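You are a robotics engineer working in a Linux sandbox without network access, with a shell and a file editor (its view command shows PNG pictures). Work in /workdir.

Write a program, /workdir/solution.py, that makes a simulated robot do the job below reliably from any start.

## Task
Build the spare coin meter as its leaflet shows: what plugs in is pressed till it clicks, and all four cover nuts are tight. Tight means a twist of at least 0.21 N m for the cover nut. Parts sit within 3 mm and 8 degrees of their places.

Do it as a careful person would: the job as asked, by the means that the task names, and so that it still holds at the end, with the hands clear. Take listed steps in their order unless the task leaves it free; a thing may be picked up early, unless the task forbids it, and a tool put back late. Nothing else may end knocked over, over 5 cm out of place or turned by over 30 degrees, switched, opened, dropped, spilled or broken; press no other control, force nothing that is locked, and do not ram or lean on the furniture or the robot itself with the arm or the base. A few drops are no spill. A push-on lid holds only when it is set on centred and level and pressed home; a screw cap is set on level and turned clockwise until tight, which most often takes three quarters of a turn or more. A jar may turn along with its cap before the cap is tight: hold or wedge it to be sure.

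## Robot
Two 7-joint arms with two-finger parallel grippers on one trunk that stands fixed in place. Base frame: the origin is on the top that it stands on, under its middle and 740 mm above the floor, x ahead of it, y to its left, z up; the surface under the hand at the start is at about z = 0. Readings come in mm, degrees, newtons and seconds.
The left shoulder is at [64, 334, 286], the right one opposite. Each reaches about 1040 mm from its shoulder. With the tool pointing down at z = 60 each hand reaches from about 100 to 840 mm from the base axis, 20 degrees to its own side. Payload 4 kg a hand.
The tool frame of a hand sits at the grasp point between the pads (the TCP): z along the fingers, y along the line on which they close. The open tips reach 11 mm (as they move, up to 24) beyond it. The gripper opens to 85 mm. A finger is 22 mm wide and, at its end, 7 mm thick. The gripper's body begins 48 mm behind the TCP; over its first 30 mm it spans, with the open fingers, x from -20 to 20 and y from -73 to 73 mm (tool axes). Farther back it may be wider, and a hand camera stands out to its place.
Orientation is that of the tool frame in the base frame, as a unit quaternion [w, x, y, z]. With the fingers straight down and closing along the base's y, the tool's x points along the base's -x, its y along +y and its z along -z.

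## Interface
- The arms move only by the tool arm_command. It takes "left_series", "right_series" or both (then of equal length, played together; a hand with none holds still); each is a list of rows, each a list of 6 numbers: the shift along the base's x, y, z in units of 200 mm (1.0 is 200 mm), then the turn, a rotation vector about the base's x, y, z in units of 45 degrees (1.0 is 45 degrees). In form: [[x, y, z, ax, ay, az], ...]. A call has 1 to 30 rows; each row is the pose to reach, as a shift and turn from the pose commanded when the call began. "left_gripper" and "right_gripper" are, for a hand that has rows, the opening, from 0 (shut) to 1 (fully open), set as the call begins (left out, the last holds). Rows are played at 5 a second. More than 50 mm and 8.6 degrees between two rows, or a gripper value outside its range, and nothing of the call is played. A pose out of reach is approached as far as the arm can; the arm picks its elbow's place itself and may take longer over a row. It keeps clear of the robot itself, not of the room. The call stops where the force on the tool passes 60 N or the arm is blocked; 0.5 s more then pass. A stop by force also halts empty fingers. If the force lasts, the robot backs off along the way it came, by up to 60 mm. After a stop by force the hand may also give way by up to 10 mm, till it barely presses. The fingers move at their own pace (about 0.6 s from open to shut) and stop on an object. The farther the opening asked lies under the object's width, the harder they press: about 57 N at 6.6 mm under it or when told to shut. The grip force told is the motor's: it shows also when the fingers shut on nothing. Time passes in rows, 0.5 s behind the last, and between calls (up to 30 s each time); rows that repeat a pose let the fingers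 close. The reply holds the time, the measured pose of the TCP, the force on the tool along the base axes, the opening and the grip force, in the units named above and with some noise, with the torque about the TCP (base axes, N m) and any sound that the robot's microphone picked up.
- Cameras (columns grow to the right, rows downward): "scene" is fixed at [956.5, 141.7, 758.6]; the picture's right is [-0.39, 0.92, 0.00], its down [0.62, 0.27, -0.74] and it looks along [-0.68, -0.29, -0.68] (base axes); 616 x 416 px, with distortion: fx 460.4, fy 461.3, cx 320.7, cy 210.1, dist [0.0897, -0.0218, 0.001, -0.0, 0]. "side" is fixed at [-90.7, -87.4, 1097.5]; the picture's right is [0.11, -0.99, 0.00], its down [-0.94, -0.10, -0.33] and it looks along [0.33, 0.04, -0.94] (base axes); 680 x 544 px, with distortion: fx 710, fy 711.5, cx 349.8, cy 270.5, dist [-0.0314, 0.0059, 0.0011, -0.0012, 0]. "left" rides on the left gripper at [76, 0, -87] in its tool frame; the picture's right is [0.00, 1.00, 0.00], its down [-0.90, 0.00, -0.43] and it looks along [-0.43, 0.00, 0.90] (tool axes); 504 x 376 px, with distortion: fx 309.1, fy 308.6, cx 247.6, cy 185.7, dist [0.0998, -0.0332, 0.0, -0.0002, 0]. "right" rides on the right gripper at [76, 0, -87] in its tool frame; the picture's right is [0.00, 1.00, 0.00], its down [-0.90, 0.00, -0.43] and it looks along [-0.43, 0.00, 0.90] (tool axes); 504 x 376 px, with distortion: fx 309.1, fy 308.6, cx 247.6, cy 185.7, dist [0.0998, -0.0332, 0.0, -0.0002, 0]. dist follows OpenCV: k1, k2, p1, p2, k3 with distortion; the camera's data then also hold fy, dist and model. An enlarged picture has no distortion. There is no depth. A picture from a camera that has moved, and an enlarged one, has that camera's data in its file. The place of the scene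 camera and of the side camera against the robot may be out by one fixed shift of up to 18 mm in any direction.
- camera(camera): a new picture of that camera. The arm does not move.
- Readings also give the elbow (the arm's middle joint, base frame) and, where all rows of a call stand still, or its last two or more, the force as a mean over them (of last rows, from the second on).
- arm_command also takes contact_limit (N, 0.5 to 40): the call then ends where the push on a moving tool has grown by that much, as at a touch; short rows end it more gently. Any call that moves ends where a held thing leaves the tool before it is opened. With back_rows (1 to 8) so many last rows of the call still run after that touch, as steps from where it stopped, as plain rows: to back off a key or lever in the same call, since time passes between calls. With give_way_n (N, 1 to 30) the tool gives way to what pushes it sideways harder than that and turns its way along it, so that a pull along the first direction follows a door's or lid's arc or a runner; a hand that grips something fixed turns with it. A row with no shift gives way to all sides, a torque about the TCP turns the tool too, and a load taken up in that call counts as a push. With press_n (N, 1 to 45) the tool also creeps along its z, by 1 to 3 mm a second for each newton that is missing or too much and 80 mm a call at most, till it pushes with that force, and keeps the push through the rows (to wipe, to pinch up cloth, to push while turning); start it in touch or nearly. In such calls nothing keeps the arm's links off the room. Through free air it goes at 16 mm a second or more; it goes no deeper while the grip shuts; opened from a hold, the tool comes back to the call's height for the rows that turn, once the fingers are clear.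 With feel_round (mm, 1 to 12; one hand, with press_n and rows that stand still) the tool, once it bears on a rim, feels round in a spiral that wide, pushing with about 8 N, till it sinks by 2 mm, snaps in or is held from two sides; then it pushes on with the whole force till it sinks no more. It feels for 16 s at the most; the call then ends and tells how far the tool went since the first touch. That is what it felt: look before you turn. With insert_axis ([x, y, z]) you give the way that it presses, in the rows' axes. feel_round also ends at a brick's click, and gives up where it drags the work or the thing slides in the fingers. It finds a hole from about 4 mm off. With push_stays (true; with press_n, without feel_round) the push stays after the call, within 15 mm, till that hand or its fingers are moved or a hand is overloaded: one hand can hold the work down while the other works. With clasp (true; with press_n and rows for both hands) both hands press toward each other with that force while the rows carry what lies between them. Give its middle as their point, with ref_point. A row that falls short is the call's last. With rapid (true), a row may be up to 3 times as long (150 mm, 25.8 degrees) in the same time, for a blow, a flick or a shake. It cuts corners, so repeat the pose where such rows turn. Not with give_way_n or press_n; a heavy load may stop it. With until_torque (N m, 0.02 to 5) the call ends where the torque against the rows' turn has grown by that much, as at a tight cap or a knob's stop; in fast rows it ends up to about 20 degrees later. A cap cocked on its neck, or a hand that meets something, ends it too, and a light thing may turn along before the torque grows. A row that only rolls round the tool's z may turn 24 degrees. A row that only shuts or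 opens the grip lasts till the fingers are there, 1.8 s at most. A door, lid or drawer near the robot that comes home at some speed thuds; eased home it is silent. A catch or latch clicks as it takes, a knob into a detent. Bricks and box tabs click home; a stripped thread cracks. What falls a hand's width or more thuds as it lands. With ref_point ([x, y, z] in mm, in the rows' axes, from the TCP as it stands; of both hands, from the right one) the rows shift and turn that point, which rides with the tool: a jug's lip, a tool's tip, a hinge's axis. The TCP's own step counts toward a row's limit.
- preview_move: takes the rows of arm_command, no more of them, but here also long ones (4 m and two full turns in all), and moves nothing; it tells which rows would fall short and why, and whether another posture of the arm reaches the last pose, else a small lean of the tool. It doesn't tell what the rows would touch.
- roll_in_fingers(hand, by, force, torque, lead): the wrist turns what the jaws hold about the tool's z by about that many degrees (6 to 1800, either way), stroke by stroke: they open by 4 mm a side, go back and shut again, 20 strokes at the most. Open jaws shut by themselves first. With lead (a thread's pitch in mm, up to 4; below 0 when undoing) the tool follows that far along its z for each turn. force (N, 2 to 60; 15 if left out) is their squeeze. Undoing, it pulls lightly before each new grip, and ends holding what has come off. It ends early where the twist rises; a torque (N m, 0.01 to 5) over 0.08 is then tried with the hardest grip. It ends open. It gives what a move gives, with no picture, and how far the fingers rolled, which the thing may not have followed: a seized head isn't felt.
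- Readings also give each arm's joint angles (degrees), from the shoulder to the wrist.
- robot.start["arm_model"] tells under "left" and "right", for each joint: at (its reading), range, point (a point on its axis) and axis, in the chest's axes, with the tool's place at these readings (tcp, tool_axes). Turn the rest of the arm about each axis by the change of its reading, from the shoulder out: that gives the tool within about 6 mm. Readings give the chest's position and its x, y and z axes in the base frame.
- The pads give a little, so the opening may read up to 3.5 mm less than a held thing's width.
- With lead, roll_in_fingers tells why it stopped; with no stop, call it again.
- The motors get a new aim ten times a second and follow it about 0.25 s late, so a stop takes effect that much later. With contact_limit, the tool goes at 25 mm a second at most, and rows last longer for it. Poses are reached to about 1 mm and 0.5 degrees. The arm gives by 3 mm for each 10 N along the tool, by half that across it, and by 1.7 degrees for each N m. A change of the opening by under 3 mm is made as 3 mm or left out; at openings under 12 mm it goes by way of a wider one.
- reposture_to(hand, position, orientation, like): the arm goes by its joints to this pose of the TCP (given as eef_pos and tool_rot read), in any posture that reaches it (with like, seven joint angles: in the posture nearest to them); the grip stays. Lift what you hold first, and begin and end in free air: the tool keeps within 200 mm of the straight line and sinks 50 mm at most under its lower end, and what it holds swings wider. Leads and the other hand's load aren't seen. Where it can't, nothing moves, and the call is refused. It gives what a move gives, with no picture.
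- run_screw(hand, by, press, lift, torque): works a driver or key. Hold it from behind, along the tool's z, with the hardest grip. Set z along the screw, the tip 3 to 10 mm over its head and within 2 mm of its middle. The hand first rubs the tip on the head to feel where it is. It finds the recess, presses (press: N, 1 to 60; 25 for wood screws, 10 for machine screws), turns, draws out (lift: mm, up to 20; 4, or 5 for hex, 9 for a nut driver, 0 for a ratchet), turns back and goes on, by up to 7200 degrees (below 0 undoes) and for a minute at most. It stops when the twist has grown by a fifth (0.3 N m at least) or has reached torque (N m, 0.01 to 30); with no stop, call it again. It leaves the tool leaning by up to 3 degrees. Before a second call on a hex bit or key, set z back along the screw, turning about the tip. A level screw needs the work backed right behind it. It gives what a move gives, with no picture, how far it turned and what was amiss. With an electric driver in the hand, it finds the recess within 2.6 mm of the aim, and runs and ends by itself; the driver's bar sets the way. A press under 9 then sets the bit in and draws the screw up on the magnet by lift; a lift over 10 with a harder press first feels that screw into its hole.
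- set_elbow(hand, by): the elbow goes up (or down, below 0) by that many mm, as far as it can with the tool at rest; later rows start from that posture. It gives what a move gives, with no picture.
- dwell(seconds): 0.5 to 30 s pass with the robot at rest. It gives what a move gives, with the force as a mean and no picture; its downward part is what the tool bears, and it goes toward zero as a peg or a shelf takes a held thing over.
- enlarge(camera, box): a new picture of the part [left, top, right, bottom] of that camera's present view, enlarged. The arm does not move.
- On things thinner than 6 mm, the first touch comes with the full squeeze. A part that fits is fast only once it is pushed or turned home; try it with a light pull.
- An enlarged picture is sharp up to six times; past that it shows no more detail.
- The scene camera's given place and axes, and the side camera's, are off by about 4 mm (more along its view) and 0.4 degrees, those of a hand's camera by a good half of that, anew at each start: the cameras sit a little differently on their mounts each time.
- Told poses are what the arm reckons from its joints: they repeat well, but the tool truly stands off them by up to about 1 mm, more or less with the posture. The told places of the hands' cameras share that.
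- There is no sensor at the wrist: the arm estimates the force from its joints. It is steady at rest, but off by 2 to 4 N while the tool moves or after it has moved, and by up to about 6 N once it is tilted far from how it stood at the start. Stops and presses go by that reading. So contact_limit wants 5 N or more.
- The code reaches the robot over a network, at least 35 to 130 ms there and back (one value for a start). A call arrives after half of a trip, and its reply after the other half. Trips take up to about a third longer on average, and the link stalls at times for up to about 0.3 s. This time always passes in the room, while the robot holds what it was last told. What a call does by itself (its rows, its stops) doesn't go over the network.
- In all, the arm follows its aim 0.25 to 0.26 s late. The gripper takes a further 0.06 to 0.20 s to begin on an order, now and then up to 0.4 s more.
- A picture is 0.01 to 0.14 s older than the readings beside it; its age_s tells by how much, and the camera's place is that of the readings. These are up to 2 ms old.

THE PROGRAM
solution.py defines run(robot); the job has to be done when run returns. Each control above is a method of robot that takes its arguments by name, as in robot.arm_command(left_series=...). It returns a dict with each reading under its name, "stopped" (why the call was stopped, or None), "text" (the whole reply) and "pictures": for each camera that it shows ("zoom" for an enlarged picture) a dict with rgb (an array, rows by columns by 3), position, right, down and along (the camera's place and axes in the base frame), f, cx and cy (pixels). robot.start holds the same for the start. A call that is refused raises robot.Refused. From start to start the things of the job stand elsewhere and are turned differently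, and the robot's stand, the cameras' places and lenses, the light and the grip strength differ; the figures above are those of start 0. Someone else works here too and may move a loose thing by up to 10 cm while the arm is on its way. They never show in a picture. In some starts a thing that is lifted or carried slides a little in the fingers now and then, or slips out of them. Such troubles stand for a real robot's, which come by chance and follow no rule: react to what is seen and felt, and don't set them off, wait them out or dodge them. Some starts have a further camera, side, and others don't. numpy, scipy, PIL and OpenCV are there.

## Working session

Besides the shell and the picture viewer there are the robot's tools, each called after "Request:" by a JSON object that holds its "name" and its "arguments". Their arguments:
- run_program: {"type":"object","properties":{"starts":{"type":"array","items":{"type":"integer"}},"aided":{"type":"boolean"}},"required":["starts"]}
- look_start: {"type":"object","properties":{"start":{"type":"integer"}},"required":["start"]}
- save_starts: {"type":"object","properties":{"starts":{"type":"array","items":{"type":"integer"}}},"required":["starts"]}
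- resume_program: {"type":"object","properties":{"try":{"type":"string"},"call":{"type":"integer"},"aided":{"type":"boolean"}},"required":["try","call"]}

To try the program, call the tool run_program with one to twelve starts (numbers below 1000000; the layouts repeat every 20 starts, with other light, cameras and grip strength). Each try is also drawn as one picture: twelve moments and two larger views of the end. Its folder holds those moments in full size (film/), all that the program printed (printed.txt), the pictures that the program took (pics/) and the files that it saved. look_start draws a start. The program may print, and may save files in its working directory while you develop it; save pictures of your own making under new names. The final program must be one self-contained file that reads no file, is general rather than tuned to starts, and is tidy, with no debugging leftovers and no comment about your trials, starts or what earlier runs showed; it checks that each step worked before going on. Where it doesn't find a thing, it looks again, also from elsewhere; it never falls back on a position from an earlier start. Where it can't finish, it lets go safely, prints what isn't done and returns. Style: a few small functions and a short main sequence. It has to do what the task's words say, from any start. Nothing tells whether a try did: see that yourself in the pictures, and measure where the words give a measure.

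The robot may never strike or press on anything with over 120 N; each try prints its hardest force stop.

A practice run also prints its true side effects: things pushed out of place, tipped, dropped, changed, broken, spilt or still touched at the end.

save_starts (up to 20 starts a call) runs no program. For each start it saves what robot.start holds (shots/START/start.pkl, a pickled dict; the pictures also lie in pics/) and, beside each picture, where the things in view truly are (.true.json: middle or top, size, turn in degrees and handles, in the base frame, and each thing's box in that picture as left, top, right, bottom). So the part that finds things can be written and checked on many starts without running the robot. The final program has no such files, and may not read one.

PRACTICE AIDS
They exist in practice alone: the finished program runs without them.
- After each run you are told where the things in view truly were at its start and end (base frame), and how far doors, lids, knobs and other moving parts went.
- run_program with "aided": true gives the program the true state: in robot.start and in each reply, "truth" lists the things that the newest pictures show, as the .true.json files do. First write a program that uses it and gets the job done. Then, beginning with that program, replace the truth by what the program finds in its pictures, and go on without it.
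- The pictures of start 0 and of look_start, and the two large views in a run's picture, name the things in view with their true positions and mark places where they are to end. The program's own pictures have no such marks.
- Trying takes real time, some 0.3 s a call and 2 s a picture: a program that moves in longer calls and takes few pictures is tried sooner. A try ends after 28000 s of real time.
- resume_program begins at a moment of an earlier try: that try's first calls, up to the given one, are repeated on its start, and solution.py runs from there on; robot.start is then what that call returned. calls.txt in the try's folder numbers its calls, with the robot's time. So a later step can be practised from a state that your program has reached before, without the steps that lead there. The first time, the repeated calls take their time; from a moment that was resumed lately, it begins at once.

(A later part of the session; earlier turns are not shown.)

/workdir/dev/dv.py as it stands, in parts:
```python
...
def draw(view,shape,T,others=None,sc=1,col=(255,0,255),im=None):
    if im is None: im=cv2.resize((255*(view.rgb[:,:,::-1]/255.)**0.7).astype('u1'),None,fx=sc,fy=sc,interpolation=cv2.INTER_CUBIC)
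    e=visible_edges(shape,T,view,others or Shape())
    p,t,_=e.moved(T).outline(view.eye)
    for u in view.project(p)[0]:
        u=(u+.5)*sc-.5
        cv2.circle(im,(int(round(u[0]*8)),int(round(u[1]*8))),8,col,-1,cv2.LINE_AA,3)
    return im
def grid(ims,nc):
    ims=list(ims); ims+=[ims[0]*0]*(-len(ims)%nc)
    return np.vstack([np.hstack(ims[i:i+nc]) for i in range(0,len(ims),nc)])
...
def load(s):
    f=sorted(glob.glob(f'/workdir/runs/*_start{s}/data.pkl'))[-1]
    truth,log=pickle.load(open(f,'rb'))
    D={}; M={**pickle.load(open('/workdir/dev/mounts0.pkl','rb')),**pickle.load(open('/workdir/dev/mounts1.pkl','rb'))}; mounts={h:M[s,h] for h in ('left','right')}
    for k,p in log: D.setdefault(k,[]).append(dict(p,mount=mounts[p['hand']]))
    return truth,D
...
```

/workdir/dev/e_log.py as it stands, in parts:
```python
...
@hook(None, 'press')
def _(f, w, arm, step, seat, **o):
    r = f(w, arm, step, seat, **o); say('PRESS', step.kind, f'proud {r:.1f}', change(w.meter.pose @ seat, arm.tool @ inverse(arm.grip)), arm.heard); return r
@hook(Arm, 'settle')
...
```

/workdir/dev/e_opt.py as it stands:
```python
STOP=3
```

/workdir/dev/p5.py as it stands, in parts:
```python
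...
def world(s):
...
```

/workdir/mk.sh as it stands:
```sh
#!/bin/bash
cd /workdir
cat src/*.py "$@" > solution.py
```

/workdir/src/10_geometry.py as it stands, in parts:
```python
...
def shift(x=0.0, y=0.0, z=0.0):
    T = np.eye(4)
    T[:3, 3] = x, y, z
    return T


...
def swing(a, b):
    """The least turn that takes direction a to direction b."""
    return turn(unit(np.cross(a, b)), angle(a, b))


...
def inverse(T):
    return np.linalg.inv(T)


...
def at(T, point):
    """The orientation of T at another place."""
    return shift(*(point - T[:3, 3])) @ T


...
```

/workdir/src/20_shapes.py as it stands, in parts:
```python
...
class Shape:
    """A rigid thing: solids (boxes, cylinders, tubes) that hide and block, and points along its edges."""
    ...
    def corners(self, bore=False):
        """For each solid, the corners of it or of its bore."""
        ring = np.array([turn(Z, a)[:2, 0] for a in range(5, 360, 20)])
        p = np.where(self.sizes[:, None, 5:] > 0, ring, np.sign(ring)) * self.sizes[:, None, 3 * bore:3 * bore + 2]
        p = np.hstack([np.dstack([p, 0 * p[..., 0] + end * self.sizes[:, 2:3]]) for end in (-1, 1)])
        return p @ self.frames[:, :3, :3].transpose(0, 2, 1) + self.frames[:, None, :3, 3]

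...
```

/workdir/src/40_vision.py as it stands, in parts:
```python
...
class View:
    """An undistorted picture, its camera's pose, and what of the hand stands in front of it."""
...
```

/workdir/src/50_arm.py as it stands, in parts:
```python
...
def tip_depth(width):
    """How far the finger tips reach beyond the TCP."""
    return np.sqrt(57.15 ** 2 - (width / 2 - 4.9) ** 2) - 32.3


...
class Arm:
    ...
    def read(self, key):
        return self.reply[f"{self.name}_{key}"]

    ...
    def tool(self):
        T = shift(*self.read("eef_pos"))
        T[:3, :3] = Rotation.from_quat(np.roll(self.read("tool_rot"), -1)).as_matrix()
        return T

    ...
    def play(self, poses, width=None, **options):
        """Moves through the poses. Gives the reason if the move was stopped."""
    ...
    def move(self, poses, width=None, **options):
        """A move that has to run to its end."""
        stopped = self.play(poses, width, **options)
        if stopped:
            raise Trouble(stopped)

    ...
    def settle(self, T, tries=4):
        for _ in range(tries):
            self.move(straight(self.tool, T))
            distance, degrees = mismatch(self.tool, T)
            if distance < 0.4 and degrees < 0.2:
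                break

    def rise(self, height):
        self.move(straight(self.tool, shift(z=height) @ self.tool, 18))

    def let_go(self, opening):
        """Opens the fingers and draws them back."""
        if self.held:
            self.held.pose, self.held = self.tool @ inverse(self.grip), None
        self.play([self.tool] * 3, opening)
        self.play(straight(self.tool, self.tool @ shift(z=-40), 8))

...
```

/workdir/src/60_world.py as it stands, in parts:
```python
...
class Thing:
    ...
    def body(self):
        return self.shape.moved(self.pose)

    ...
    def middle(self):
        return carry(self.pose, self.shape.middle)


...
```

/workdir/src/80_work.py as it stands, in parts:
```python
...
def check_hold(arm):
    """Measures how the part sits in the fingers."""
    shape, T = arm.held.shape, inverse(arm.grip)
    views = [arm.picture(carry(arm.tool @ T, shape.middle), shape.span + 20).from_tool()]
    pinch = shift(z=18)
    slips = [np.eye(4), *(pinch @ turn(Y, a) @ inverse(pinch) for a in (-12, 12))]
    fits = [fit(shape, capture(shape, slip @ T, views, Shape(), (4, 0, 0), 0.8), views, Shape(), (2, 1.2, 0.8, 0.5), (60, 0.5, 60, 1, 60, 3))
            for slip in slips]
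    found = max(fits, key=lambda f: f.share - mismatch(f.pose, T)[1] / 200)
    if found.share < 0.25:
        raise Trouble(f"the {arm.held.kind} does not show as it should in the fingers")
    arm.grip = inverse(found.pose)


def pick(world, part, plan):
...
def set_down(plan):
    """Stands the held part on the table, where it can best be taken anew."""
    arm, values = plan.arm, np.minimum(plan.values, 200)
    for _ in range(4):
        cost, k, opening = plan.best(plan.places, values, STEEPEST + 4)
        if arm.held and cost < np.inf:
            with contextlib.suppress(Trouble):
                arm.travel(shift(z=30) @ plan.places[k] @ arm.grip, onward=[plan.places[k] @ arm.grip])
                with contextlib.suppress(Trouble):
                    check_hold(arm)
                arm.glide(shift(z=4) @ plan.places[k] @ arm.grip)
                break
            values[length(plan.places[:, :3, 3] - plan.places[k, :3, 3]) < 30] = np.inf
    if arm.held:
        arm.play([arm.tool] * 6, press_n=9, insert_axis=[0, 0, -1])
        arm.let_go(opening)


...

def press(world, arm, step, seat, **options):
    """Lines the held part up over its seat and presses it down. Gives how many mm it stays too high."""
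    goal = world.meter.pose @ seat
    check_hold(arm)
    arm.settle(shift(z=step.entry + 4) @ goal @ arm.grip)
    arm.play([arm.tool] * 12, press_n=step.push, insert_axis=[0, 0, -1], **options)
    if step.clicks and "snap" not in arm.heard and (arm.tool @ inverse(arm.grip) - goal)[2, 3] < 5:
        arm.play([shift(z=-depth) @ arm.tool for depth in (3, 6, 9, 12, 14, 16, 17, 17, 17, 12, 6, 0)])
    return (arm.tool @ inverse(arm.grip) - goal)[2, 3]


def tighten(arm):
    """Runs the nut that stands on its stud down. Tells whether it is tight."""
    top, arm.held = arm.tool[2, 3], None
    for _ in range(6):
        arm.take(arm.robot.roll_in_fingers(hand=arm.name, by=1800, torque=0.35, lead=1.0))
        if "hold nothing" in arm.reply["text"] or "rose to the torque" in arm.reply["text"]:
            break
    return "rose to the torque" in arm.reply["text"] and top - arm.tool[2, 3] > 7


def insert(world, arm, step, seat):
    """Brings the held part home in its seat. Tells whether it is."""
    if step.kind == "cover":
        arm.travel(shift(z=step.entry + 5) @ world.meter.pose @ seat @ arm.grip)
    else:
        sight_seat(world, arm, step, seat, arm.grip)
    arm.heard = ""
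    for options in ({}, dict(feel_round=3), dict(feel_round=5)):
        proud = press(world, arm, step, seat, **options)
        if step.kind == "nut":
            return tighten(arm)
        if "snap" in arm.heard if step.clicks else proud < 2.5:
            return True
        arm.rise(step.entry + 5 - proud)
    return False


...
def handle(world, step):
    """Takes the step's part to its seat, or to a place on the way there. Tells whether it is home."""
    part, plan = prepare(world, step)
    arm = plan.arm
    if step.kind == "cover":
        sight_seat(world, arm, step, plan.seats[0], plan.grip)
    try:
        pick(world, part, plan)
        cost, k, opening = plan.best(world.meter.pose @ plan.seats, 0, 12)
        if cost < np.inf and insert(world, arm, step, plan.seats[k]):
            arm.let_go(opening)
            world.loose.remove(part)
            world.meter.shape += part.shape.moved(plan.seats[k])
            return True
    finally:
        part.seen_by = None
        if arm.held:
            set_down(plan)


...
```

```bash
cd /workdir && python3 - <<'E'
p='src/50_arm.py'; s=open(p).read()
s=s.replace('''    def let_go(self, opening):
''','''    def press(self, force, rows=12, feel=0):
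        """Pushes straight down with that force, and gives way to the sides or feels round for a hole."""
        self.play([self.tool] * rows, press_n=force, insert_axis=[0, 0, -1], **(dict(feel_round=feel) if feel else dict(give_way_n=3)))

    def ease(self):
        """Takes most of the push off."""
        if self.read("contact_force")[2] > 11:
            self.press(5, 5)

    def let_go(self, opening):
''')
open(p,'w').write(s)
p='src/80_work.py'; s=open(p).read()
a=s.index('def press('); b=s.index('def tighten(')
s=s[:a]+'''def press(world, arm, step, seat, feel):
    """Lines the held part up over its seat and presses it down. Gives how many mm it stays too high."""
    goal = world.meter.pose @ seat
    check_hold(arm)
    arm.settle(shift(z=step.entry + 4) @ goal @ arm.grip)
    arm.press(step.push, feel=feel)
    arm.ease()
    if step.clicks and "snap" not in arm.heard:
        check_hold(arm)
    return (arm.tool @ inverse(arm.grip) - goal)[2, 3]


def push_home(arm, part):
    """Presses on the top of a part that stands in its socket with the shut fingers, harder and harder till it clicks."""
    top = np.append(part.middle[:2], part.body.corners()[..., 2].max())
    arm.move([arm.tool], 0)
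    arm.settle(at(swing(arm.tool[:3, 2], -Z) @ arm.tool, top + Z * (tip_depth(0) + 5)))
    arm.press(45)
    for _ in range(8):
        if "snap" not in arm.heard and arm.read("contact_force")[2] < 54:
            arm.play([shift(z=-2) @ arm.tool])
    arm.ease()
    arm.rise(15)
    return "snap" in arm.heard


'''+s[b:]
a=s.index('    for options in ({}'); b=s.index('        arm.rise(step.entry + 5 - proud)')
s=s[:a]+'''    for feel in (0, 3, 5):
        proud = press(world, arm, step, seat, feel)
        if step.kind == "nut":
            return tighten(arm)
        if "snap" in arm.heard if step.clicks else proud < 2.5:
            return True
        if step.clicks and proud < step.entry - 2:
            part = arm.held
            arm.let_go(opening)
            return push_home(arm, part)
'''+s[b:]
s=s.replace("def insert(world, arm, step, seat):","def insert(world, arm, step, seat, opening):").replace("insert(world, arm, step, plan.seats[k])","insert(world, arm, step, plan.seats[k], opening)")
s=s.replace("        arm.play([arm.tool] * 6, press_n=9, insert_axis=[0, 0, -1])\n","        arm.press(8, 6)\n")
s=s.replace("Shape(), (4, 0, 0), 0.8)","Shape(), (4, 0, 6), 0.8)")
open(p,'w').write(s)
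p='dev/e_log.py'; s=open(p).read()
s=s.replace("def _(f, w, arm, step, seat, **o):\n    r = f(w, arm, step, seat, **o)","def _(f, w, arm, step, seat, *o):\n    r = f(w, arm, step, seat, *o)")
open(p,'w').write(s)
E
cat > dev/mkstate.py <<'E'
# usage: mkstate.py RUN index_or_call  -> writes dev/e_opt.py with STATE; prints call
import sys,pickle,base64
run=sys.argv[1]; S=[]
with open(f'/workdir/runs/{run}/states.pkl','rb') as f:
    try:
        while 1: S.append(pickle.load(f))
    except EOFError: pass
if len(sys.argv)<3: print([(s['calls'],15-s['steps']) for s in S]); sys.exit()
s=[s for s in S if s['calls']==int(sys.argv[2])][0]
import zlib
open('/workdir/dev/e_opt.py','w').write(f"import base64,zlib\nSTATE=pickle.loads(zlib.decompress(base64.b64decode({base64.b64encode(zlib.compress(pickle.dumps(s)))!r})))\n"+'\n'.join(sys.argv[3:])+'\n')
E
echo '' > dev/e_opt.py; ./mk.sh dev/e_log.py dev/e_opt.py
```

```text
(no output)
```

Request:
{"name": "run_program", "arguments": {"starts": [1,3], "aided": true}}

```text
start 1: the program ran to its end; ended at 3882 s after 2324 calls; force stops 0; side effects: none; picture: runs/024_start1/film.png
truly, at the start (base frame, mm): spare meter case middle [315.0, 107.0, 34.0], turned -92.0 degrees; circuit board middle [399.0, -126.0, 43.0], turned -90.0 degrees; coin chute middle [417.0, -260.0, 28.0], turned -94.0 degrees; token box middle [300.0, -106.0, 29.0], turned -90.0 degrees; meter cover middle [353.0, 360.0, 32.0], turned -90.0 degrees; relay middle [235.0, -73.0, 24.0], turned -90.0 degrees; timer module middle [235.0, -143.0, 24.0], turned -90.0 degrees; display module middle [161.0, -277.0, 20.0], turned -136.0 degrees; meter fuse middle [345.0, -262.0, 18.0], turned -46.0 degrees; coin sensor middle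 [300.0, -212.0, 23.0], turned -90.0 degrees; cover nut middle [208.0, 384.0, 16.0], turned -103.0 degrees; cover nut middle [39.0, 411.0, 7.0], turned 64.0 degrees; cover nut middle [212.0, 320.0, 16.0], turned 177.0 degrees; cover nut middle [193.0, 270.0, 16.0], turned -90.0 degrees; start button cap middle [115.0, -110.0, 8.0], turned 69.0 degrees; coin mouthpiece middle [173.0, -167.0, 18.0], turned 83.0 degrees
truly, at the end (base frame, mm): spare meter case middle [315.0, 106.0, 34.0], turned -92.0 degrees; circuit board middle [367.0, 105.0, 40.0], turned -91.0 degrees; coin chute middle [288.0, 156.0, 25.0], turned -91.0 degrees; token box middle [236.0, 108.0, 26.0], turned -92.0 degrees; meter cover middle [315.0, 105.0, 61.0], turned -92.0 degrees; relay middle [352.0, 153.0, 33.0], turned -92.0 degrees; timer module middle [350.0, 57.0, 33.0], turned -91.0 degrees; display module middle [399.0, 104.0, 33.0], turned 89.0 degrees; meter fuse middle [396.0, 152.0, 32.0], turned -167.0 degrees; coin sensor middle [286.0, 85.0, 21.0], turned -92.0 degrees; cover nut middle [215.0, 22.0, 61.0], turned 172.0 degrees; cover nut middle [226.0, 26.0, 75.0], turned -140.0 degrees; cover nut middle [414.0, 191.0, 61.0], turned 126.0 degrees; cover nut middle [220.0, 196.0, 61.0], turned -110.0 degrees; start button cap middle [115.0, -110.0, 8.0], turned 69.0 degrees; coin mouthpiece middle [173.0, -167.0, 18.0], turned 83.0 degrees
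 -96.4/83.0 #190 share 0.67 n 656 v3
[  3440 c1955 r4638] ===== nut 11
nut: there is no way to take hold of the nut
[  3491 c2014 r4695] large case [317.  105.7  35.8] err [ 2.  -0.8 -0.7] tilt 0/0 yaw -91.4/-92.0 #191 share 0.47 n 3034 v4
[  3538 c2032 r4732] identify cap [ 114.8 -109.8    6.3] tilt 2 err [-0.2  0.2 -1.7] tilt 2/0 yaw -0.2/69.0 #192 share 0.58 n 177 v3
[  3559 c2048 r4750] identify NOTHING ['nut'] [436.5 417.    4.5] #193 share 0.32 n 345 v3
[  3571 c2060 r4764] identify NOTHING ['nut'] [435.  298.5   4.5] #194 share 0.29 n 213 v3
[  3582 c2072 r4778] identify NOTHING ['nut'] [273.  295.5   4.5] #195 share 0.22 n 298 v3
[  3602 c2087 r4797] identify NOTHING ['nut'] [ 376.5 -162.     4.5] #196 share 0.34 n 65 v3
[  3614 c2099 r4810] identify NOTHING ['nut'] [ 424.5 -162.     4.5] #197 share 0.29 n 362 v3
[  3634 c2114 r4831] identify nut [414.2 190.9  59.2] tilt 1 err [ 0.2 -0.1 -1.8] tilt 1/0 yaw 0.4/126.0 #198 share 0.46 n 193 v3
[  3655 c2129 r4851] identify NOTHING ['nut'] [220.5  25.5  45. ] #199 share 0.35 n 515 v3
[  3667 c2141 r4864] identify mouthpiece [ 173.4 -166.6   17.5] tilt 0 err [ 0.4  0.4 -0.5] tilt 0/0 yaw -96.4/83.0 #200 share 0.62 n 655 v3
[  3667 c2141 r4864] ===== nut 11
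nut: there is no way to take hold of the nut
[  3716 c2200 r4922] large case [314.5 105.8  35.9] err [-0.5 -0.7 -0.6] tilt 0/0 yaw -91.7/-92.0 #201 share 0.38 n 3057 v4
[  3759 c2217 r4958] identify cap [ 114.8 -109.9    6.4] tilt 3 err [-0.2  0.1 -1.6] tilt 3/0 yaw -0.1/69.0 #202 share 0.57 n 175 v3
[  3779 c2232 r4977] identify NOTHING ['nut'] [436.5 417.    4.5] #203 share 0.34 n 140 v3
[  3794 c2244 r4992] identify NOTHING ['nut'] [273.  297.    4.5] #204 share 0.35 n 137 v3
[  3807 c2256 r5005] identify nut [429.4 303.8   4.7] tilt 68 err [ 15.4 112.8 -56.3] tilt 68/0 yaw -94.9/126.0 #205 share 0.38 n 168 v3
[  3826 c2272 r5024] identify NOTHING ['nut'] [ 373.5 -162.     4.5] #206 share 0.27 n 347 v3
[  3837 c2284 r5036] identify NOTHING ['nut'] [ 426.  -162.     4.5] #207 share 0.33 n 370 v3
[  3848 c2296 r5049] identify NOTHING ['nut'] [381.  -88.5   4.5] #208 share 0.36 n 43 v3
[  3861 c2308 r5061] identify NOTHING ['nut'] [219.   25.5  45.1] #209 share 0.28 n 410 v3
[  3874 c2321 r5075] identify mouthpiece [ 173.4 -166.5   17.8] tilt 0 err [ 0.4  0.5 -0.2] tilt 0/0 yaw -96.4/83.0 #210 share 0.79 n 654 v3
[  3874 c2321 r5075] ===== nut 11
nut: there is no way to take hold of the nut
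Not done: nut, nut, mouthpiece, cap
[  3882 c2324 r5081] END

start 3: the program ran to its end; ended at 4303 s after 3332 calls; force stops 0; side effects: none; picture: runs/024_start3/film.png
truly, at the start (base frame, mm): spare meter case middle [382.0, 146.0, 34.0], turned -93.0 degrees; circuit board middle [461.0, -78.0, 43.0], turned -90.0 degrees; coin chute middle [553.0, -205.0, 12.0], turned -53.0 degrees; token box middle [362.0, -58.0, 29.0], turned -90.0 degrees; meter cover middle [403.0, 410.0, 32.0], turned -90.0 degrees; relay middle [297.0, -25.0, 24.0], turned -90.0 degrees; timer module middle [297.0, -95.0, 24.0], turned -90.0 degrees; display module middle [299.0, -155.0, 20.0], turned -86.0 degrees; meter fuse middle [365.0, -220.0, 23.0], turned -90.0 degrees; coin sensor middle [468.0, -192.0, 17.0], turned 24.0 degrees; cover nut middle [110.0, 402.0, 7.0], turned 14.0 degrees; cover nut middle [285.0, 558.0, 7.0], turned 123.0 degrees; cover nut middle [232.0, 390.0, 16.0], turned -172.0 degrees; cover nut middle [201.0, 331.0, 11.0], turned 39.0 degrees; start button cap middle [182.0, -136.0, 8.0], turned 47.0 degrees; coin mouthpiece middle [214.0, -228.0, 18.0], turned 99.0 degrees
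truly, at the end (base frame, mm): spare meter case middle [382.0, 145.0, 34.0], turned -93.0 degrees; circuit board middle [434.0, 142.0, 40.0], turned -93.0 degrees; coin chute middle [362.0, 71.0, 32.0], turned 3.0 degrees; token box middle [362.0, -58.0, 29.0], turned -90.0 degrees; meter cover middle [403.0, 410.0, 32.0], turned -90.0 degrees; relay middle [421.0, 190.0, 33.0], turned -93.0 degrees; timer module middle [416.0, 95.0, 33.0], turned -92.0 degrees; display module middle [466.0, 140.0, 33.0], turned 87.0 degrees; meter fuse middle [465.0, 188.0, 32.0], turned 12.0 degrees; coin sensor middle [353.0, 124.0, 21.0], turned -93.0 degrees; cover nut middle [110.0, 402.0, 7.0], turned 14.0 degrees; cover nut middle [285.0, 558.0, 7.0], turned 123.0 degrees; cover nut middle [232.0, 390.0, 16.0], turned -172.0 degrees; cover nut middle [201.0, 331.0, 11.0], turned 39.0 degrees; start button cap middle [182.0, -136.0, 8.0], turned 47.0 degrees; coin mouthpiece middle [214.0, -228.0, 18.0], turned 99.0 degrees
 532 v3
[  3920 c3045 r4157] identify NOTHING ['chute'] [466.5 291.    4.5] #234 share 0.28 n 649 v3
[  3941 c3061 r4179] identify NOTHING ['chute'] [459.   27.    4.5] #235 share 0.27 n 687 v3
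[  3955 c3073 r4195] identify NOTHING ['chute'] [ 345.  -255.     4.5] #236 share 0.24 n 629 v3
[  3975 c3088 r4216] identify NOTHING ['chute'] [499.5 291.    4.5] #237 share 0.23 n 577 v3
[  3997 c3104 r4240] identify NOTHING ['chute'] [403.5  30.    4.5] #238 share 0.22 n 440 v3
[  3997 c3104 r4240] ===== chute 6
chute: no chute was found
[  4050 c3163 r4298] large case [382.6 144.8  33.1] err [ 0.6 -0.2 -0.9] tilt 0/0 yaw -93.0/-93.0 #239 share 0.54 n 8200 v4
[  4050 c3163 r4301] large cover [402.7 410.7  30.5] err [-0.3  0.7 -1.5] tilt 0/0 yaw -89.9/-90.0 #240 share 0.76 n 1252 v4
[  4050 c3163 r4303] large token box [362.4 -58.1  27.7] err [ 0.4 -0.1 -1.3] tilt 1/0 yaw 90.3/-90.0 #241 share 0.64 n 2593 v4
[  4085 c3178 r4339] identify cap [ 181.9 -136.2    5.9] tilt 2 err [-0.1 -0.2 -2.1] tilt 2/0 yaw 0.9/47.0 #242 share 0.76 n 181 v3
[  4107 c3193 r4360] identify nut [109.6 402.2   6.2] tilt 2 err [-0.4  0.2 -0.8] tilt 2/0 yaw -168.0/14.0 #243 share 0.66 n 530 v3
[  4124 c3205 r4377] identify nut [231.6 390.1  14.9] tilt 1 err [-0.4  0.1 -1.1] tilt 1/0 yaw 179.7/-172.0 #244 share 0.68 n 535 v3
[  4136 c3217 r4391] identify nut [284.8 558.2   6. ] tilt 0 err [-0.2  0.2 -1. ] tilt 0/0 yaw 0.1/123.0 #245 share 0.72 n 539 v3
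[  4154 c3229 r4410] identify nut [201.1 330.5  10.2] tilt 39 err [ 0.1 -0.5 -0.8] tilt 39/39 yaw -25.2/39.0 #246 share 0.60 n 512 v3
[  4174 c3244 r4435] identify mouthpiece [ 214.2 -228.6   17.2] tilt 0 err [ 0.2 -0.6 -0.8] tilt 0/0 yaw -81.1/99.0 #247 share 0.58 n 650 v3
[  4198 c3259 r4458] identify NOTHING ['chute'] [484.5 289.5   4.5] #248 share 0.28 n 615 v3
[  4218 c3274 r4478] identify NOTHING ['chute'] [ 348.  -255.     4.5] #249 share 0.24 n 657 v3
[  4240 c3290 r4499] identify NOTHING ['chute'] [468.  291.    4.5] #250 share 0.20 n 675 v3
[  4253 c3302 r4512] identify NOTHING ['chute'] [501.  289.5   4.5] #251 share 0.21 n 707 v3
[  4273 c3317 r4529] identify NOTHING ['chute'] [ 522.  -100.5    4.5] #252 share 0.18 n 647 v3
[  4289 c3329 r4546] identify chute [361.4  70.9  30.7] tilt 32 err [-0.6 -0.1 -1.3] tilt 32/32 yaw 3.4/3.0 #253 share 0.68 n 827 v3
[  4289 c3329 r4546] ===== chute 6
chute: there is no way to take hold of the chute
Not done: chute, token box, cover, nut, nut, nut, nut, mouthpiece, cap
[  4303 c3332 r4559] END
```

```bash
cd /workdir; grep -n "===== display" runs/024_start1/printed.txt | head -1; awk '/===== board/{p=1} p' runs/024_start1/printed.txt | grep -v "settled\| arm_ r  \[\| arm_ l  \[" | cut -c1-200 | head -150
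```

```text
61:[   463 c352 r561] ===== display 3
[   337 c247 r366] ===== board 0
[   349 c259 r379] examine board right [ 0.1 -0.4  0.7] [ 0.  -0.1 -0. ] err [0.2 0.2 0.5] tilt 0/0 yaw -89.9/-90.0 #20 share 0.55 n 3745 v3
[   362 c271 r392] examine case right [ 0.5 -0.2 -0. ] [-0.1 -0.  -0.2] err [-0.4  0.6 -0.7] tilt 0/0 yaw -91.5/-92.0 #21 share 0.62 n 4503 v3
[   362 c271 r392] PICK board right [ 385.2 -125.8   49.9] lean 0 cost 3.5 width 30 opening 45 strain 0.4
[   369 c276 r400] confirm board [ 0.5  0.3 -0.1] [ 0. -0. -0.] #22 share 0.68 n 1217 v1
[   375 c280 r409] hold [-0.1 -0.2  0.3] [ 0.1 -0.1 -0.2] err [0.3 0.5 0.9] tilt 0/0 yaw -90.0/-90.0 #23 share 0.67 n 1073 v1
[   379 c284 r415] sight [3.  0.8 0.1] [ 0. -0. -0.] #24 share 0.66 n 40 v1
[   385 c289 r425] sight [-2.8 -0.1  0.1] [-0.  0.  0.] #25 share 0.65 n 216 v2
[   385 c290 r427] hold [-0.1 -0.   0. ] [-0.  -0.  -0.1] err [0.2 0.7 0.7] tilt 0/1 yaw -91.3/-91.0 #26 share 0.68 n 1073 v1
[   392 c295 r439]     arm_ r {'press_n': 20} [351.9 107.3  46.1] F [-1.8, -2.6, 17.7] w 30.0 47.7 []
[   393 c296 r443]     arm_ r {'press_n': 5} [352.4 106.9  47.3] F [2.4, 0.8, 5.2] w 30.0 47.5 []
[   393 c296 r443] PRESS board proud 0.9 [ 0.5 -0.7  0.9] [-1.1 -0.3  0.6] 
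[   397 c298 r448] LET GO opening 45 lean 1 ('board', array([367.1, 106.7,  41.1]))
[   397 c298 r448] ===== timer 1
[   397 c298 r450] PICK timer right [ 235.5 -142.4   45.3] lean 1 cost 3.8 width 22 opening 37 strain 1.0
[   406 c303 r459] confirm timer [-0.2 -0.2  0. ] [0.  0.  0.1] #27 share 0.87 n 122 v1
[   410 c307 r465] hold [ 0.1 -0.   0.8] [-0.   0.6 -0. ] err [-0.1 -0.1 -0.8] tilt 1/0 yaw -90.3/-90.0 #28 share 0.54 n 102 v1
[   414 c311 r471] sight [-0.7 -0.8 -0.1] [ 0. -0.  0.] #29 share 0.71 n 434 v1
[   419 c316 r482] sight [ 0.1  0.  -0.3] [-0.  0.  0.] #30 share 0.57 n 712 v2
[   419 c317 r483] hold [-0.2 -0.  -0. ] [-0. -0. -0.] err [-0.4 -0.5 -1. ] tilt 0/0 yaw -91.3/-91.0 #31 share 0.52 n 102 v1
[   426 c322 r499]     arm_ r {'press_n': 45} [349.9  58.2  54. ] F [-0.2, -4.1, 46.8] w 22.1 47.5 ['heard: snap']
[   427 c323 r503]     arm_ r {'press_n': 5} [349.   57.6  54.3] F [0.8, 3.5, 7.4] w 22.1 47.5 []
[   427 c323 r503] PRESS timer proud -1.7 [ 0.3 -0.6 -1.7] [ 0.4 -0.5 -0. ] heard: snap
[   431 c325 r507] LET GO opening 37 lean 1 ('timer', array([349.2,  57.9,  31.1]))
[   431 c325 r507] ===== relay 2
[   431 c325 r509] PICK relay right [235.2 -72.4  44.7] lean 0 cost 3.4 width 30 opening 45 strain 0.3
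[   437 c330 r516] confirm relay [ 0.2 -0.2  0. ] [-0.  -0.  -0.1] #32 share 0.77 n 126 v1
[   443 c334 r524] hold [ 0.8 -0.  -0.8] [-0.  -0.1 -0. ] err [0.  0.6 0.4] tilt 0/0 yaw -89.3/-88.0 #33 share 0.47 n 110 v1
[   446 c338 r529] sight [-0.  -0.9  0.1] [ 0. -0.  0.] #34 share 0.70 n 580 v1
[   452 c343 r539] sight [ 0.  0. -0.] [-0. -0. -0.] #35 share 0.61 n 962 v2
[   452 c344 r540] hold [-0.8 -0.   0.8] [-0.  -0.2 -0. ] err [-0.4 -0.  -0.2] tilt 0/0 yaw -91.1/-90.0 #36 share 0.47 n 110 v1
[   458 c349 r553]     arm_ r {'press_n': 45} [352.8 155.1  54.3] F [-2.3, -2.7, 45.4] w 30.0 47.3 ['heard: snap']
[   460 c350 r557]     arm_ r {'press_n': 5} [352.2 153.8  54.3] F [2.3, 6.9, 4.7] w 30.0 47.0 []
[   460 c350 r557] PRESS relay proud -0.3 [ 0.6  0.2 -0.3] [-0.2  0.2  0.6] heard: snap
[   463 c352 r561] LET GO opening 45 lean 0 ('relay', array([352.1, 154. ,  32.3]))
[   463 c352 r561] ===== display 3
[   463 c352 r564] PICK display right [ 168.3 -269.7   38. ] lean 30 cost 31.6 width 30 opening 45 strain 0.6
[   473 c357 r571] confirm display [ 0.1  1.  -0. ] [ 0.  -0.  -0.1] #37 share 0.65 n 166 v1
[   478 c361 r577] hold [-1.8  0.   3.2] [ 0.  -0.6 -0. ] err [-1.9 -1.5 -2. ] tilt 90/91 yaw -136.4/-136.0 #38 share 0.39 n 144 v1
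[   484 c366 r585] hold [ 0.2  0.  -0.8] [-0.  -0.2 -0. ] err [-1.5 -0.1 -1.2] tilt 90/91 yaw -179.9/-179.0 #39 share 0.50 n 141 v1
[   488 c368 r589]     arm_ r {'press_n': 8} [ 223.9 -254.7   37. ] F [0.4, 2.9, 11.6] w 30.0 47.8 []
[   491 c370 r591] LET GO opening 45 lean 30 ('display', array([ 210.3, -254.6,   18.7]))
[   491 c370 r591] ===== display 3
[   504 c382 r605] examine display right [2.  0.1 1. ] [-0.3 -0.3  0.8] err [ 0.1  0.5 -0.4] tilt 90/90 yaw -179.3/-180.0 #40 share 0.68 n 708 v3
[   504 c382 r608] PICK display right [ 212.  -235.1   33. ] lean 50 cost 20.2 width 52 opening 67 strain 0.3
[   518 c387 r618] confirm display [-0.2  1.8 -0. ] [-0. -0. -0.] #41 share 0.63 n 139 v1
[   524 c391 r624] hold [-1.7  0.   2.4] [-0.  0.  0.] err [ 0.1 -0.2 -0.5] tilt 90/90 yaw -179.6/-180.0 #42 share 0.55 n 132 v1
[   532 c396 r633] hold [-0.3 -0.   0.7] [-0.   0.1  0. ] err [-0.2  0.  -1.4] tilt 0/1 yaw -120.2/-121.0 #43 share 0.55 n 132 v1
[   536 c398 r638]     arm_ r {'press_n': 8} [206.7 -82.5  45.2] F [-0.8, 1.8, 5.3] w 52.1 47.8 []
[   540 c400 r641] LET GO opening 67 lean 40 ('display', array([194.7, -75.1,  22.6]))
[   540 c400 r641] ===== display 3
[   551 c412 r653] examine display right [ 0.4 -0.7  1.6] [-0.6  0.1 -0.1] err [ 0.2 -0.7  0.2] tilt 1/0 yaw -120.8/-121.0 #44 share 0.73 n 551 v3
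[   551 c412 r654] PICK display right [195.  -75.6  42.5] lean 1 cost 6.5 width 52 opening 67 strain 0.5
[   560 c417 r660] confirm display [-0.   0.5 -0. ] [-0. -0.  0.] #45 share 0.80 n 177 v1
[   565 c421 r666] hold [-0.  -0.   0.1] [-0.  -0.3 -0. ] err [ 0.1 -0.1  0.8] tilt 1/0 yaw -120.6/-121.0 #46 share 0.62 n 128 v1
[   571 c425 r674] sight [ 0.   0.5 -0.1] [0. 0. 0.] #47 share 0.57 n 830 v1
[   577 c430 r682] sight [ 0.  -0.1  0.3] [0. 0. 0.] #48 share 0.53 n 1108 v2
[   577 c431 r683] hold [-0.7 -0.   1.5] [-0.   0.2  0. ] err [ 0.1  0.2 -1.6] tilt 0/1 yaw 88.6/88.0 #49 share 0.49 n 152 v1
[   584 c436 r695]     arm_ r {'press_n': 45} [399.9 104.8  50.8] F [-3.9, -1.5, 45.4] w 52.1 47.7 ['heard: snap']
[   585 c437 r698]     arm_ r {'press_n': 5} [399.4 104.5  50.8] F [-0.9, 3.1, 9.1] w 52.1 48.2 []
[   585 c437 r698] PRESS display proud -2.5 [-0.2 -0.2 -2.5] [0.4 0.7 1. ] heard: snap
[   589 c439 r703] LET GO opening 58 lean 1 ('display', array([398.3, 104.7,  30.4]))
[   589 c439 r703] ===== fuse 4
[   589 c439 r705] PICK fuse right [ 351.2 -278.7   41. ] lean 33 cost 23.6 width 18 opening 33 strain 0.3
[   598 c444 r712] confirm fuse [-0.4 -1.2 -0. ] [0. 0. 0.] #50 share 0.75 n 63 v1
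[   603 c448 r717] hold [-2.2 -0.   3.2] [-0.  -0.2 -0. ] err [-2.   4.1 -1.6] tilt 89/90 yaw 43.7/-135.0 #51 share 0.40 n 56 v1
[   612 c453 r727] hold [-4.2  0.   1.5] [  0.  -11.8   0. ] err [ 2.   3.2 -9.5] tilt 12/1 yaw 150.2/-125.0 #52 share 0.50 n 64 v1
[   616 c455 r731]     arm_ r {'press_n': 8} [ 418.8 -357.2   33.2] F [1.5, 4.1, 4.7] w 17.2 47.9 []
[   619 c457 r734] LET GO opening 33 lean 72 ('fuse', array([ 434.9, -329.2,   13. ]))
[   619 c457 r734] ===== fuse 4
[   632 c469 r746] examine fuse right [0. 0. 0.] [-0.  0. -0.] err [-35.1  -1.2   4. ] tilt 0/90 yaw 150.2/153.0 #53 share 0.03 n 184 v3
fuse: the fuse is not where it was
[   681 c528 r791] large case [313.6 107.3  33.2] err [-1.4  0.3 -0.8] tilt 0/0 yaw -91.6/-92.0 #54 share 0.40 n 8292 v4
[   681 c528 r793] large cover [353.9 361.1  29.7] err [ 0.9  1.1 -2.3] tilt 0/0 yaw -89.9/-90.0 #55 share 0.64 n 1432 v4
[   681 c528 r794] large token box [ 299.9 -106.    28.3] err [-0.1  0.  -0.7] tilt 1/0 yaw 90.1/-90.0 #56 share 0.59 n 2252 v4
[   723 c545 r829] identify cap [ 114.9 -110.     6.7] tilt 3 err [-0.1  0.  -1.3] tilt 3/0 yaw 0.2/69.0 #57 share 0.58 n 176 v3
[   746 c561 r850] identify nut [ 38.9 411.5   5.9] tilt 0 err [-0.1  0.5 -1.1] tilt 0/0 yaw 179.9/64.0 #58 share 0.60 n 519 v3
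[   767 c573 r872] identify nut [207.3 384.3  14.4] tilt 2 err [-0.7  0.3 -1.6] tilt 2/0 yaw -108.0/-103.0 #59 share 0.61 n 529 v3
[   788 c585 r893] identify nut [192.5 270.6  14.7] tilt 1 err [-0.5  0.6 -1.3] tilt 1/0 yaw -107.7/-90.0 #60 share 0.58 n 521 v3
[   808 c597 r916] identify nut [211.5 320.1  14.3] tilt 1 err [-0.5  0.1 -1.7] tilt 1/0 yaw 180.0/177.0 #61 share 0.63 n 529 v3
[   828 c612 r935] identify sensor [ 300.3 -211.4   22.4] tilt 0 err [ 0.3  0.6 -0.6] tilt 0/0 yaw 90.2/-90.0 #62 share 0.70 n 380 v3
[   843 c624 r957] identify mouthpiece [ 173.1 -166.4   17.4] tilt 0 err [ 0.1  0.6 -0.6] tilt 0/0 yaw 83.6/83.0 #63 share 0.75 n 655 v3
[   861 c636 r975] identify chute [ 417.1 -260.    28.2] tilt 0 err [ 0.1 -0.   0.2] tilt 0/0 yaw 86.2/-94.0 #64 share 0.59 n 839 v3
[   872 c648 r987] identify fuse [ 469.6 -327.8    9. ] tilt 91 err [-0.4  0.2 -0. ] tilt 91/90 yaw 115.7/153.0 #65 share 0.59 n 255 v3
[   872 c648 r987] ===== fuse 4
[   888 c660 r1006] examine case right [ 1.2  0.1 -0.5] [-0.2  0.   0. ] err [-0.2  0.5 -1.2] tilt 0/0 yaw -91.6/-92.0 #66 share 0.51 n 7808 v3
[   888 c660 r1006] PICK fuse right [ 477.6 -314.9   27.6] lean 31 cost 21.9 width 18 opening 33 strain 0.7
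[   896 c665 r1013] confirm fuse [-0.1  0.3 -0. ] [-0.  0. -0.] #67 share 0.69 n 62 v1
[   902 c669 r1019] hold [-3.1  0.   4. ] [ 0.  -0.2  0. ] err [-2.9 -3.9 -1.8] tilt 91/90 yaw -31.8/153.0 #68 share 0.46 n 59 v1
[   910 c674 r1030] hold [ 0.8 -0.  -0.8] [-0.  -0.1 -0. ] err [ 0.5  1.4 -4.2] tilt 0/1 yaw -30.1/63.0 #69 share 0.58 n 59 v1
[   914 c676 r1035]     arm_ r {'press_n': 8} [ 424.8 -347.5   28.4] F [2.2, 3.7, 6.8] w 18.1 47.7 []
[   917 c678 r1038] LET GO opening 33 lean 60 ('fuse', array([ 435.4, -329.2,    9.8]))
[   917 c678 r1038] ===== fuse 4
[   930 c690 r1051] examine fuse right [-1.4 -1.8  1.4] [-0.6  0.4  0.8] err [ 0.1  0.2 -2.8] tilt 1/0 yaw -28.9/63.0 #70 share 0.65 n 183 v3
[   930 c690 r1052] PICK fuse right [ 434.1 -330.5   34.1] lean 1 cost 8.4 width 18 opening 33 strain 0.3
[   938 c695 r1060] confirm fuse [ 0.1 -0.  -0. ] [ 0.  0. -0.] #71 share 0.82 n 59 v1
[   944 c699 r1066] hold [-2.4  0.   4. ] [ 0. -0.  0.] err [-2.4 -0.1 -5.8] tilt 1/0 yaw 94.5/63.0 #72 share 0.45 n 62 v1
[   949 c703 r1075] sight [ 0.4 -1.4 -0.2] [-0.  0. -0.] #73 share 0.64 n 522 v1
[   955 c708 r1085] sight [0.1 0.1 0.1] [-0. -0. -0.] #74 share 0.58 n 889 v2
[   955 c709 r1086] hold [ 1.4  0.  -2.4] [ 0. -0.  0.] err [ 1.1 -1.3 -3.9] tilt 0/1 yaw -136.7/-168.0 #75 share 0.34 n 61 v1
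[   961 c714 r1102]     arm_ r {'press_n': 45} [395.9 153.3  48.8] F [-0.5, -2.5, 41.1] w 18.1 47.5 ['heard: snap']
[   963 c715 r1107]     arm_ r {'press_n': 5} [395.7 152.7  48.8] F [3.1, 1.9, 6.7] w 18.1 47.8 []
[   963 c715 r1107] PRESS fuse proud -6.5 [-0.5 -0.  -6.5] [0.5 0.7 0.2] heard: snap
[   966 c717 r1115] LET GO opening 27 lean 1 ('fuse', array([396.3, 151.9,  24. ]))
[   966 c717 r1115] ===== sensor 5
[   966 c717 r1117] PICK sensor right [ 300.2 -211.4   44.9] lean 0 cost 3.6 width 16 opening 31 strain 0.8
[   974 c722 r1124] confirm sensor [ 0.  -0.5  0. ] [-0. -0. -0.] #76 share 0.75 n 95 v1
[   979 c726 r1130] hold [-0.  -0.  -0.8] [-0.   0.3 -0. ] err [-0.3  0.1 -0.5] tilt 0/1 yaw -89.9/-90.0 #77 share 0.38 n 93 v1
[   983 c730 r1137] sight [-1.1  1.   0. ] [-0. -0.  0.] #78 share 0.44 n 203 v1
[   989 c735 r1146] sight [0.4 0.  0.4] [-0.  0.  0.] #79 share 0.49 n 362 v2
[   989 c736 r1147] hold [-4.8 -0.  -2.6] [ -0.  -12.6  -0. ] err [-0.8 -1.5  1.8] tilt 13/0 yaw -91.5/-91.0 #80 share 0.40 n 83 v1
[   996 c741 r1158]     arm_ r {'press_n': 45} [286.6  81.   47.3] F [-0.2, -1.6, 43.5] w 16.0 47.7 []
[   997 c742 r1162]     arm_ r {'press_n': 5} [286.2  77.6  45.3] F [0.5, 5.5, 5.0] w 16.0 47.5 []
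[   997 c743 r1163] hold [ 0.7 -0.  -5.6] [-0.   0.2 -0. ] err [-0.1 -2.8  5.9] tilt 2/18 yaw -91.4/-92.0 #81 share 0.32 n 73 v1
[   997 c743 r1163] PRESS sensor proud 11.0 [-0.3 -5.3 11. ] [2.  1.  0.1] 
[   998 c745 r1167] hold [ 1.6 -0.  -2.4] [-0.  0. -0.] err [-0.  -1.3  8.8] tilt 2/18 yaw -91.5/-92.0 #82 share 0.35 n 71 v1
[  1018 c750 r1219]     arm_ r {'press_n': 45, 'feel_round': 3} [285.3  77.9  45.4] F [-0.5, 3.5, 4.0] w 16.0 47.9 ['the right tool went since the first touch: [-0.6, -1.9, -0.1]']
[  1018 c751 r1220] hold [ 1.6 -0.  -2.4] [-0. -0. -0.] err [-0.4 -1.2 11.7] tilt 5/21 yaw -94.1/-94.0 #83 share 0.46 n 71 v1
[  1018 c751 r1220] PRESS sensor proud 16.9 [ 0.  -1.9 16.9] [ 5.1 -1.2 -2.6] 
[  1019 c753 r1223] hold [-0. -0.  0.] [-0. -0. -0.] err [-0.4 -1.2 11.7] tilt 5/21 yaw -94.1/-94.0 #84 share 0.50 n 71 v1
[  1039 c758 r1275]     arm_ r {'press_n': 45, 'feel_round': 5} [285.6  74.8  43.5] F [6.0, -0.8, 7.9] w 16.0 47.9 ['the right tool went since the first touch: [-0.4, -4.2, -0.7]']
[  1039 c759 r1276] hold [ 0.7 -0.  -0. ] [-0.   0.1 -0. ] err [-0.  -1.6 10. ] tilt 6/21 yaw -95.6/-95.0 #85 share 0.53 n 72 v1
[  1039 c759 r1276] PRESS sensor proud 15.2 [ 0.2 -4.1 15.2] [ 5.9 -0.6 -4. ] 
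[  1042 c761 r1282]     arm_ r {'press_n': 8} [285.6  74.8  43.5] F [3.0, -0.4, 7.9] w 16.0 47.8 []
[  1046 c763 r1286] LET GO opening 20 lean 18 ('sensor', array([286. ,  80.4,  36. ]))
[  1046 c763 r1286] ===== sensor 5
[  1055 c775 r1298] examine sensor right [ -0.2   3.1 -13.8] [   0.6    8.9 -177.2] err [-0.  -0.1 -0.7] tilt 0/0 yaw 87.1/-93.0 #86 share 0.66 n 387 v3
[  1055 c775 r1300] PICK sensor right [286.1  84.8  44.9] lean 0 cost 3.2 width 16 opening 31 strain 0.5
[  1065 c780 r1308] confirm sensor [0.  0.5 0. ] [-0. -0. -0.] #87 share 0.77 n 108 v1
[  1070 c784 r1315] hold [-4.  -0.  -6.1] [ -0.  -11.8  -0. ] err [-0.4 -0.6  5.4] tilt 12/1 yaw 86.9/-93.0 #88 share 0.57 n 78 v1
[  1076 c789 r1323] hold [ 0.1 -0.   0. ] [-0.  -0.1 -0. ] err [ 0.1 -1.6  5. ] tilt 0/12 yaw 89.6/-90.0 #89 share 0.51 n 78 v1
[  1080 c791 r1331]     arm_ r {'press_n': 8} [284.6  43.1  43.4] F [0.6, 1.6, 8.1] w 16.0 47.6 []
[  1083 c793 r1335] LET GO opening 28 lean 12 ('sensor', array([284.6,  45.3,  26.7]))
[  1083 c793 r1335] ===== sensor 5
[  1093 c805 r1347] examine sensor right [-1.   5.5 -6.8] [1.3 0.5 0.4] err [-0.3  0.5 -0.1] tilt 1/0 yaw 90.6/-90.0 #90 share 0.65 n 381 v3
[  1093 c805 r1349] PICK sensor right [283.8  50.1  42.5] lean 1 cost 3.1 width 16 opening 31 strain 0.4
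[  1102 c810 r1357] confirm sensor [ 0.3 -0.1  0. ] [-0. -0. -0.] #91 share 0.79 n 108 v1
[  1108 c814 r1363] hold [-1.5 -0.   3.2] [-0.   0.2  0. ] err [ 0.3 -2.5 -3.7] tilt 1/0 yaw 90.3/-89.0 #92 share 0.33 n 98 v1
[  1112 c819 r1369] sight [ 0.1 -0.9  0.2] [-0.  0. -0.] #93 share 0.47 n 213 v1
[  1118 c824 r1376] sight [-0.   0.1  0.4] [-0.  0.  0.] #94 share 0.58 n 364 v2
[  1118 c825 r1377] hold [ 1.7 -0.  -1.6] [-0.  -0.1 -0. ] err [ 0.1  0.  -2.1] tilt 1/2 yaw 88.1/-92.0 #95 share 0.37 n 98 v1
[  1124 c830 r1387]     arm_ r {'press_n': 45} [286.2  84.8  41.7] F [2.5, -0.3, 42.6] w 16.0 47.9 ['heard: snap']
[  1126 c831 r1390]     arm_ r {'press_n': 5} [286.3  84.9  41.7] F [2.3, 4.3, 5.4] w 16.0 47.6 []
[  1126 c831 r1390] PRESS sensor proud -4.0 [ 0.4 -0.1 -4. ] [ 1.  -0.4 -0.2] heard: snap
[  1129 c833 r1392] LET GO opening 31 lean 1 ('sensor', array([286.4,  84.9,  17.4]))
[  1129 c833 r1392] ===== chute 6
[  1129 c833 r1395] PICK chute right [ 417.2 -260.    46.7] lean 0 cost 3.5 width 24 opening 39 strain 0.5
[  1137 c838 r1402] confirm chute [ 0.1  0.7 -0. ] [ 0. -0.  0.] #96 share 0.63 n 252 v1
[  1142 c842 r1407] hold [-0.8 -0.1 -0.8] [-0. -0. -0.] err [ 0.4 -0.4  0.8] tilt 0/0 yaw 86.5/-94.0 #97 share 0.40 n 150 v1
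[  1147 c846 r1413] sight [ 0.4 -0.6 -0.2] [-0. -0.  0.] #98 share 0.50 n 504 v1
```

```bash
cd /workdir && cat >> dev/dv.py <<'E'
def unplain(o):
    if 'jpg' in o: return View(dict(o,rgb=cv2.imdecode(o['jpg'],1)),o['pose'],Shape(**o['blind']),o['tool'])
    return Shape(**{k:np.asarray(v,float) for k,v in o.items()})
def fits(run,pick=lambda r:True):
    out=[]
    with open(f'/workdir/runs/{run}/fits.pkl','rb') as f:
        try:
            while 1:
                r=pickle.load(f)
                if pick(r): out.append(dict(r,run=run,shape=unplain(r['shape']),others=unplain(r['others']),views=[unplain(v) for v in r['views']]))
        except (EOFError,pickle.UnpicklingError): pass
    return out
def label(im,t): cv2.putText(im,t,(4,14),0,.5,(0,255,255),1,cv2.LINE_AA); return im
E
cat > dev/sf.py <<'E'
# sf.py RUN k k k ... : overlays (magenta = result, green = before)
exec(open('/workdir/dev/dv.py').read())
ks=[int(k) for k in sys.argv[2:]]; ims=[]
for r in fits(sys.argv[1],lambda r:r['k'] in ks):
    for v in r['views'][-3:]:
        im=draw(v,r['shape'],r['pose'],r['others'])
        if 'before' in r: draw(v,r['shape'],r['before'],r['others'],col=(0,255,0),im=im)
        ims.append(label(cv2.resize(im,(504,376)),f"{r['k']} {r['tag']} {r['share']:.2f}"))
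cv2.imwrite('/workdir/dev/m.png',grid(ims,min(3,len(ims))))
E
python3 dev/sf.py 024_start1 28 33 38 42 51 52 72 77 80
```

```text
(no output)
```

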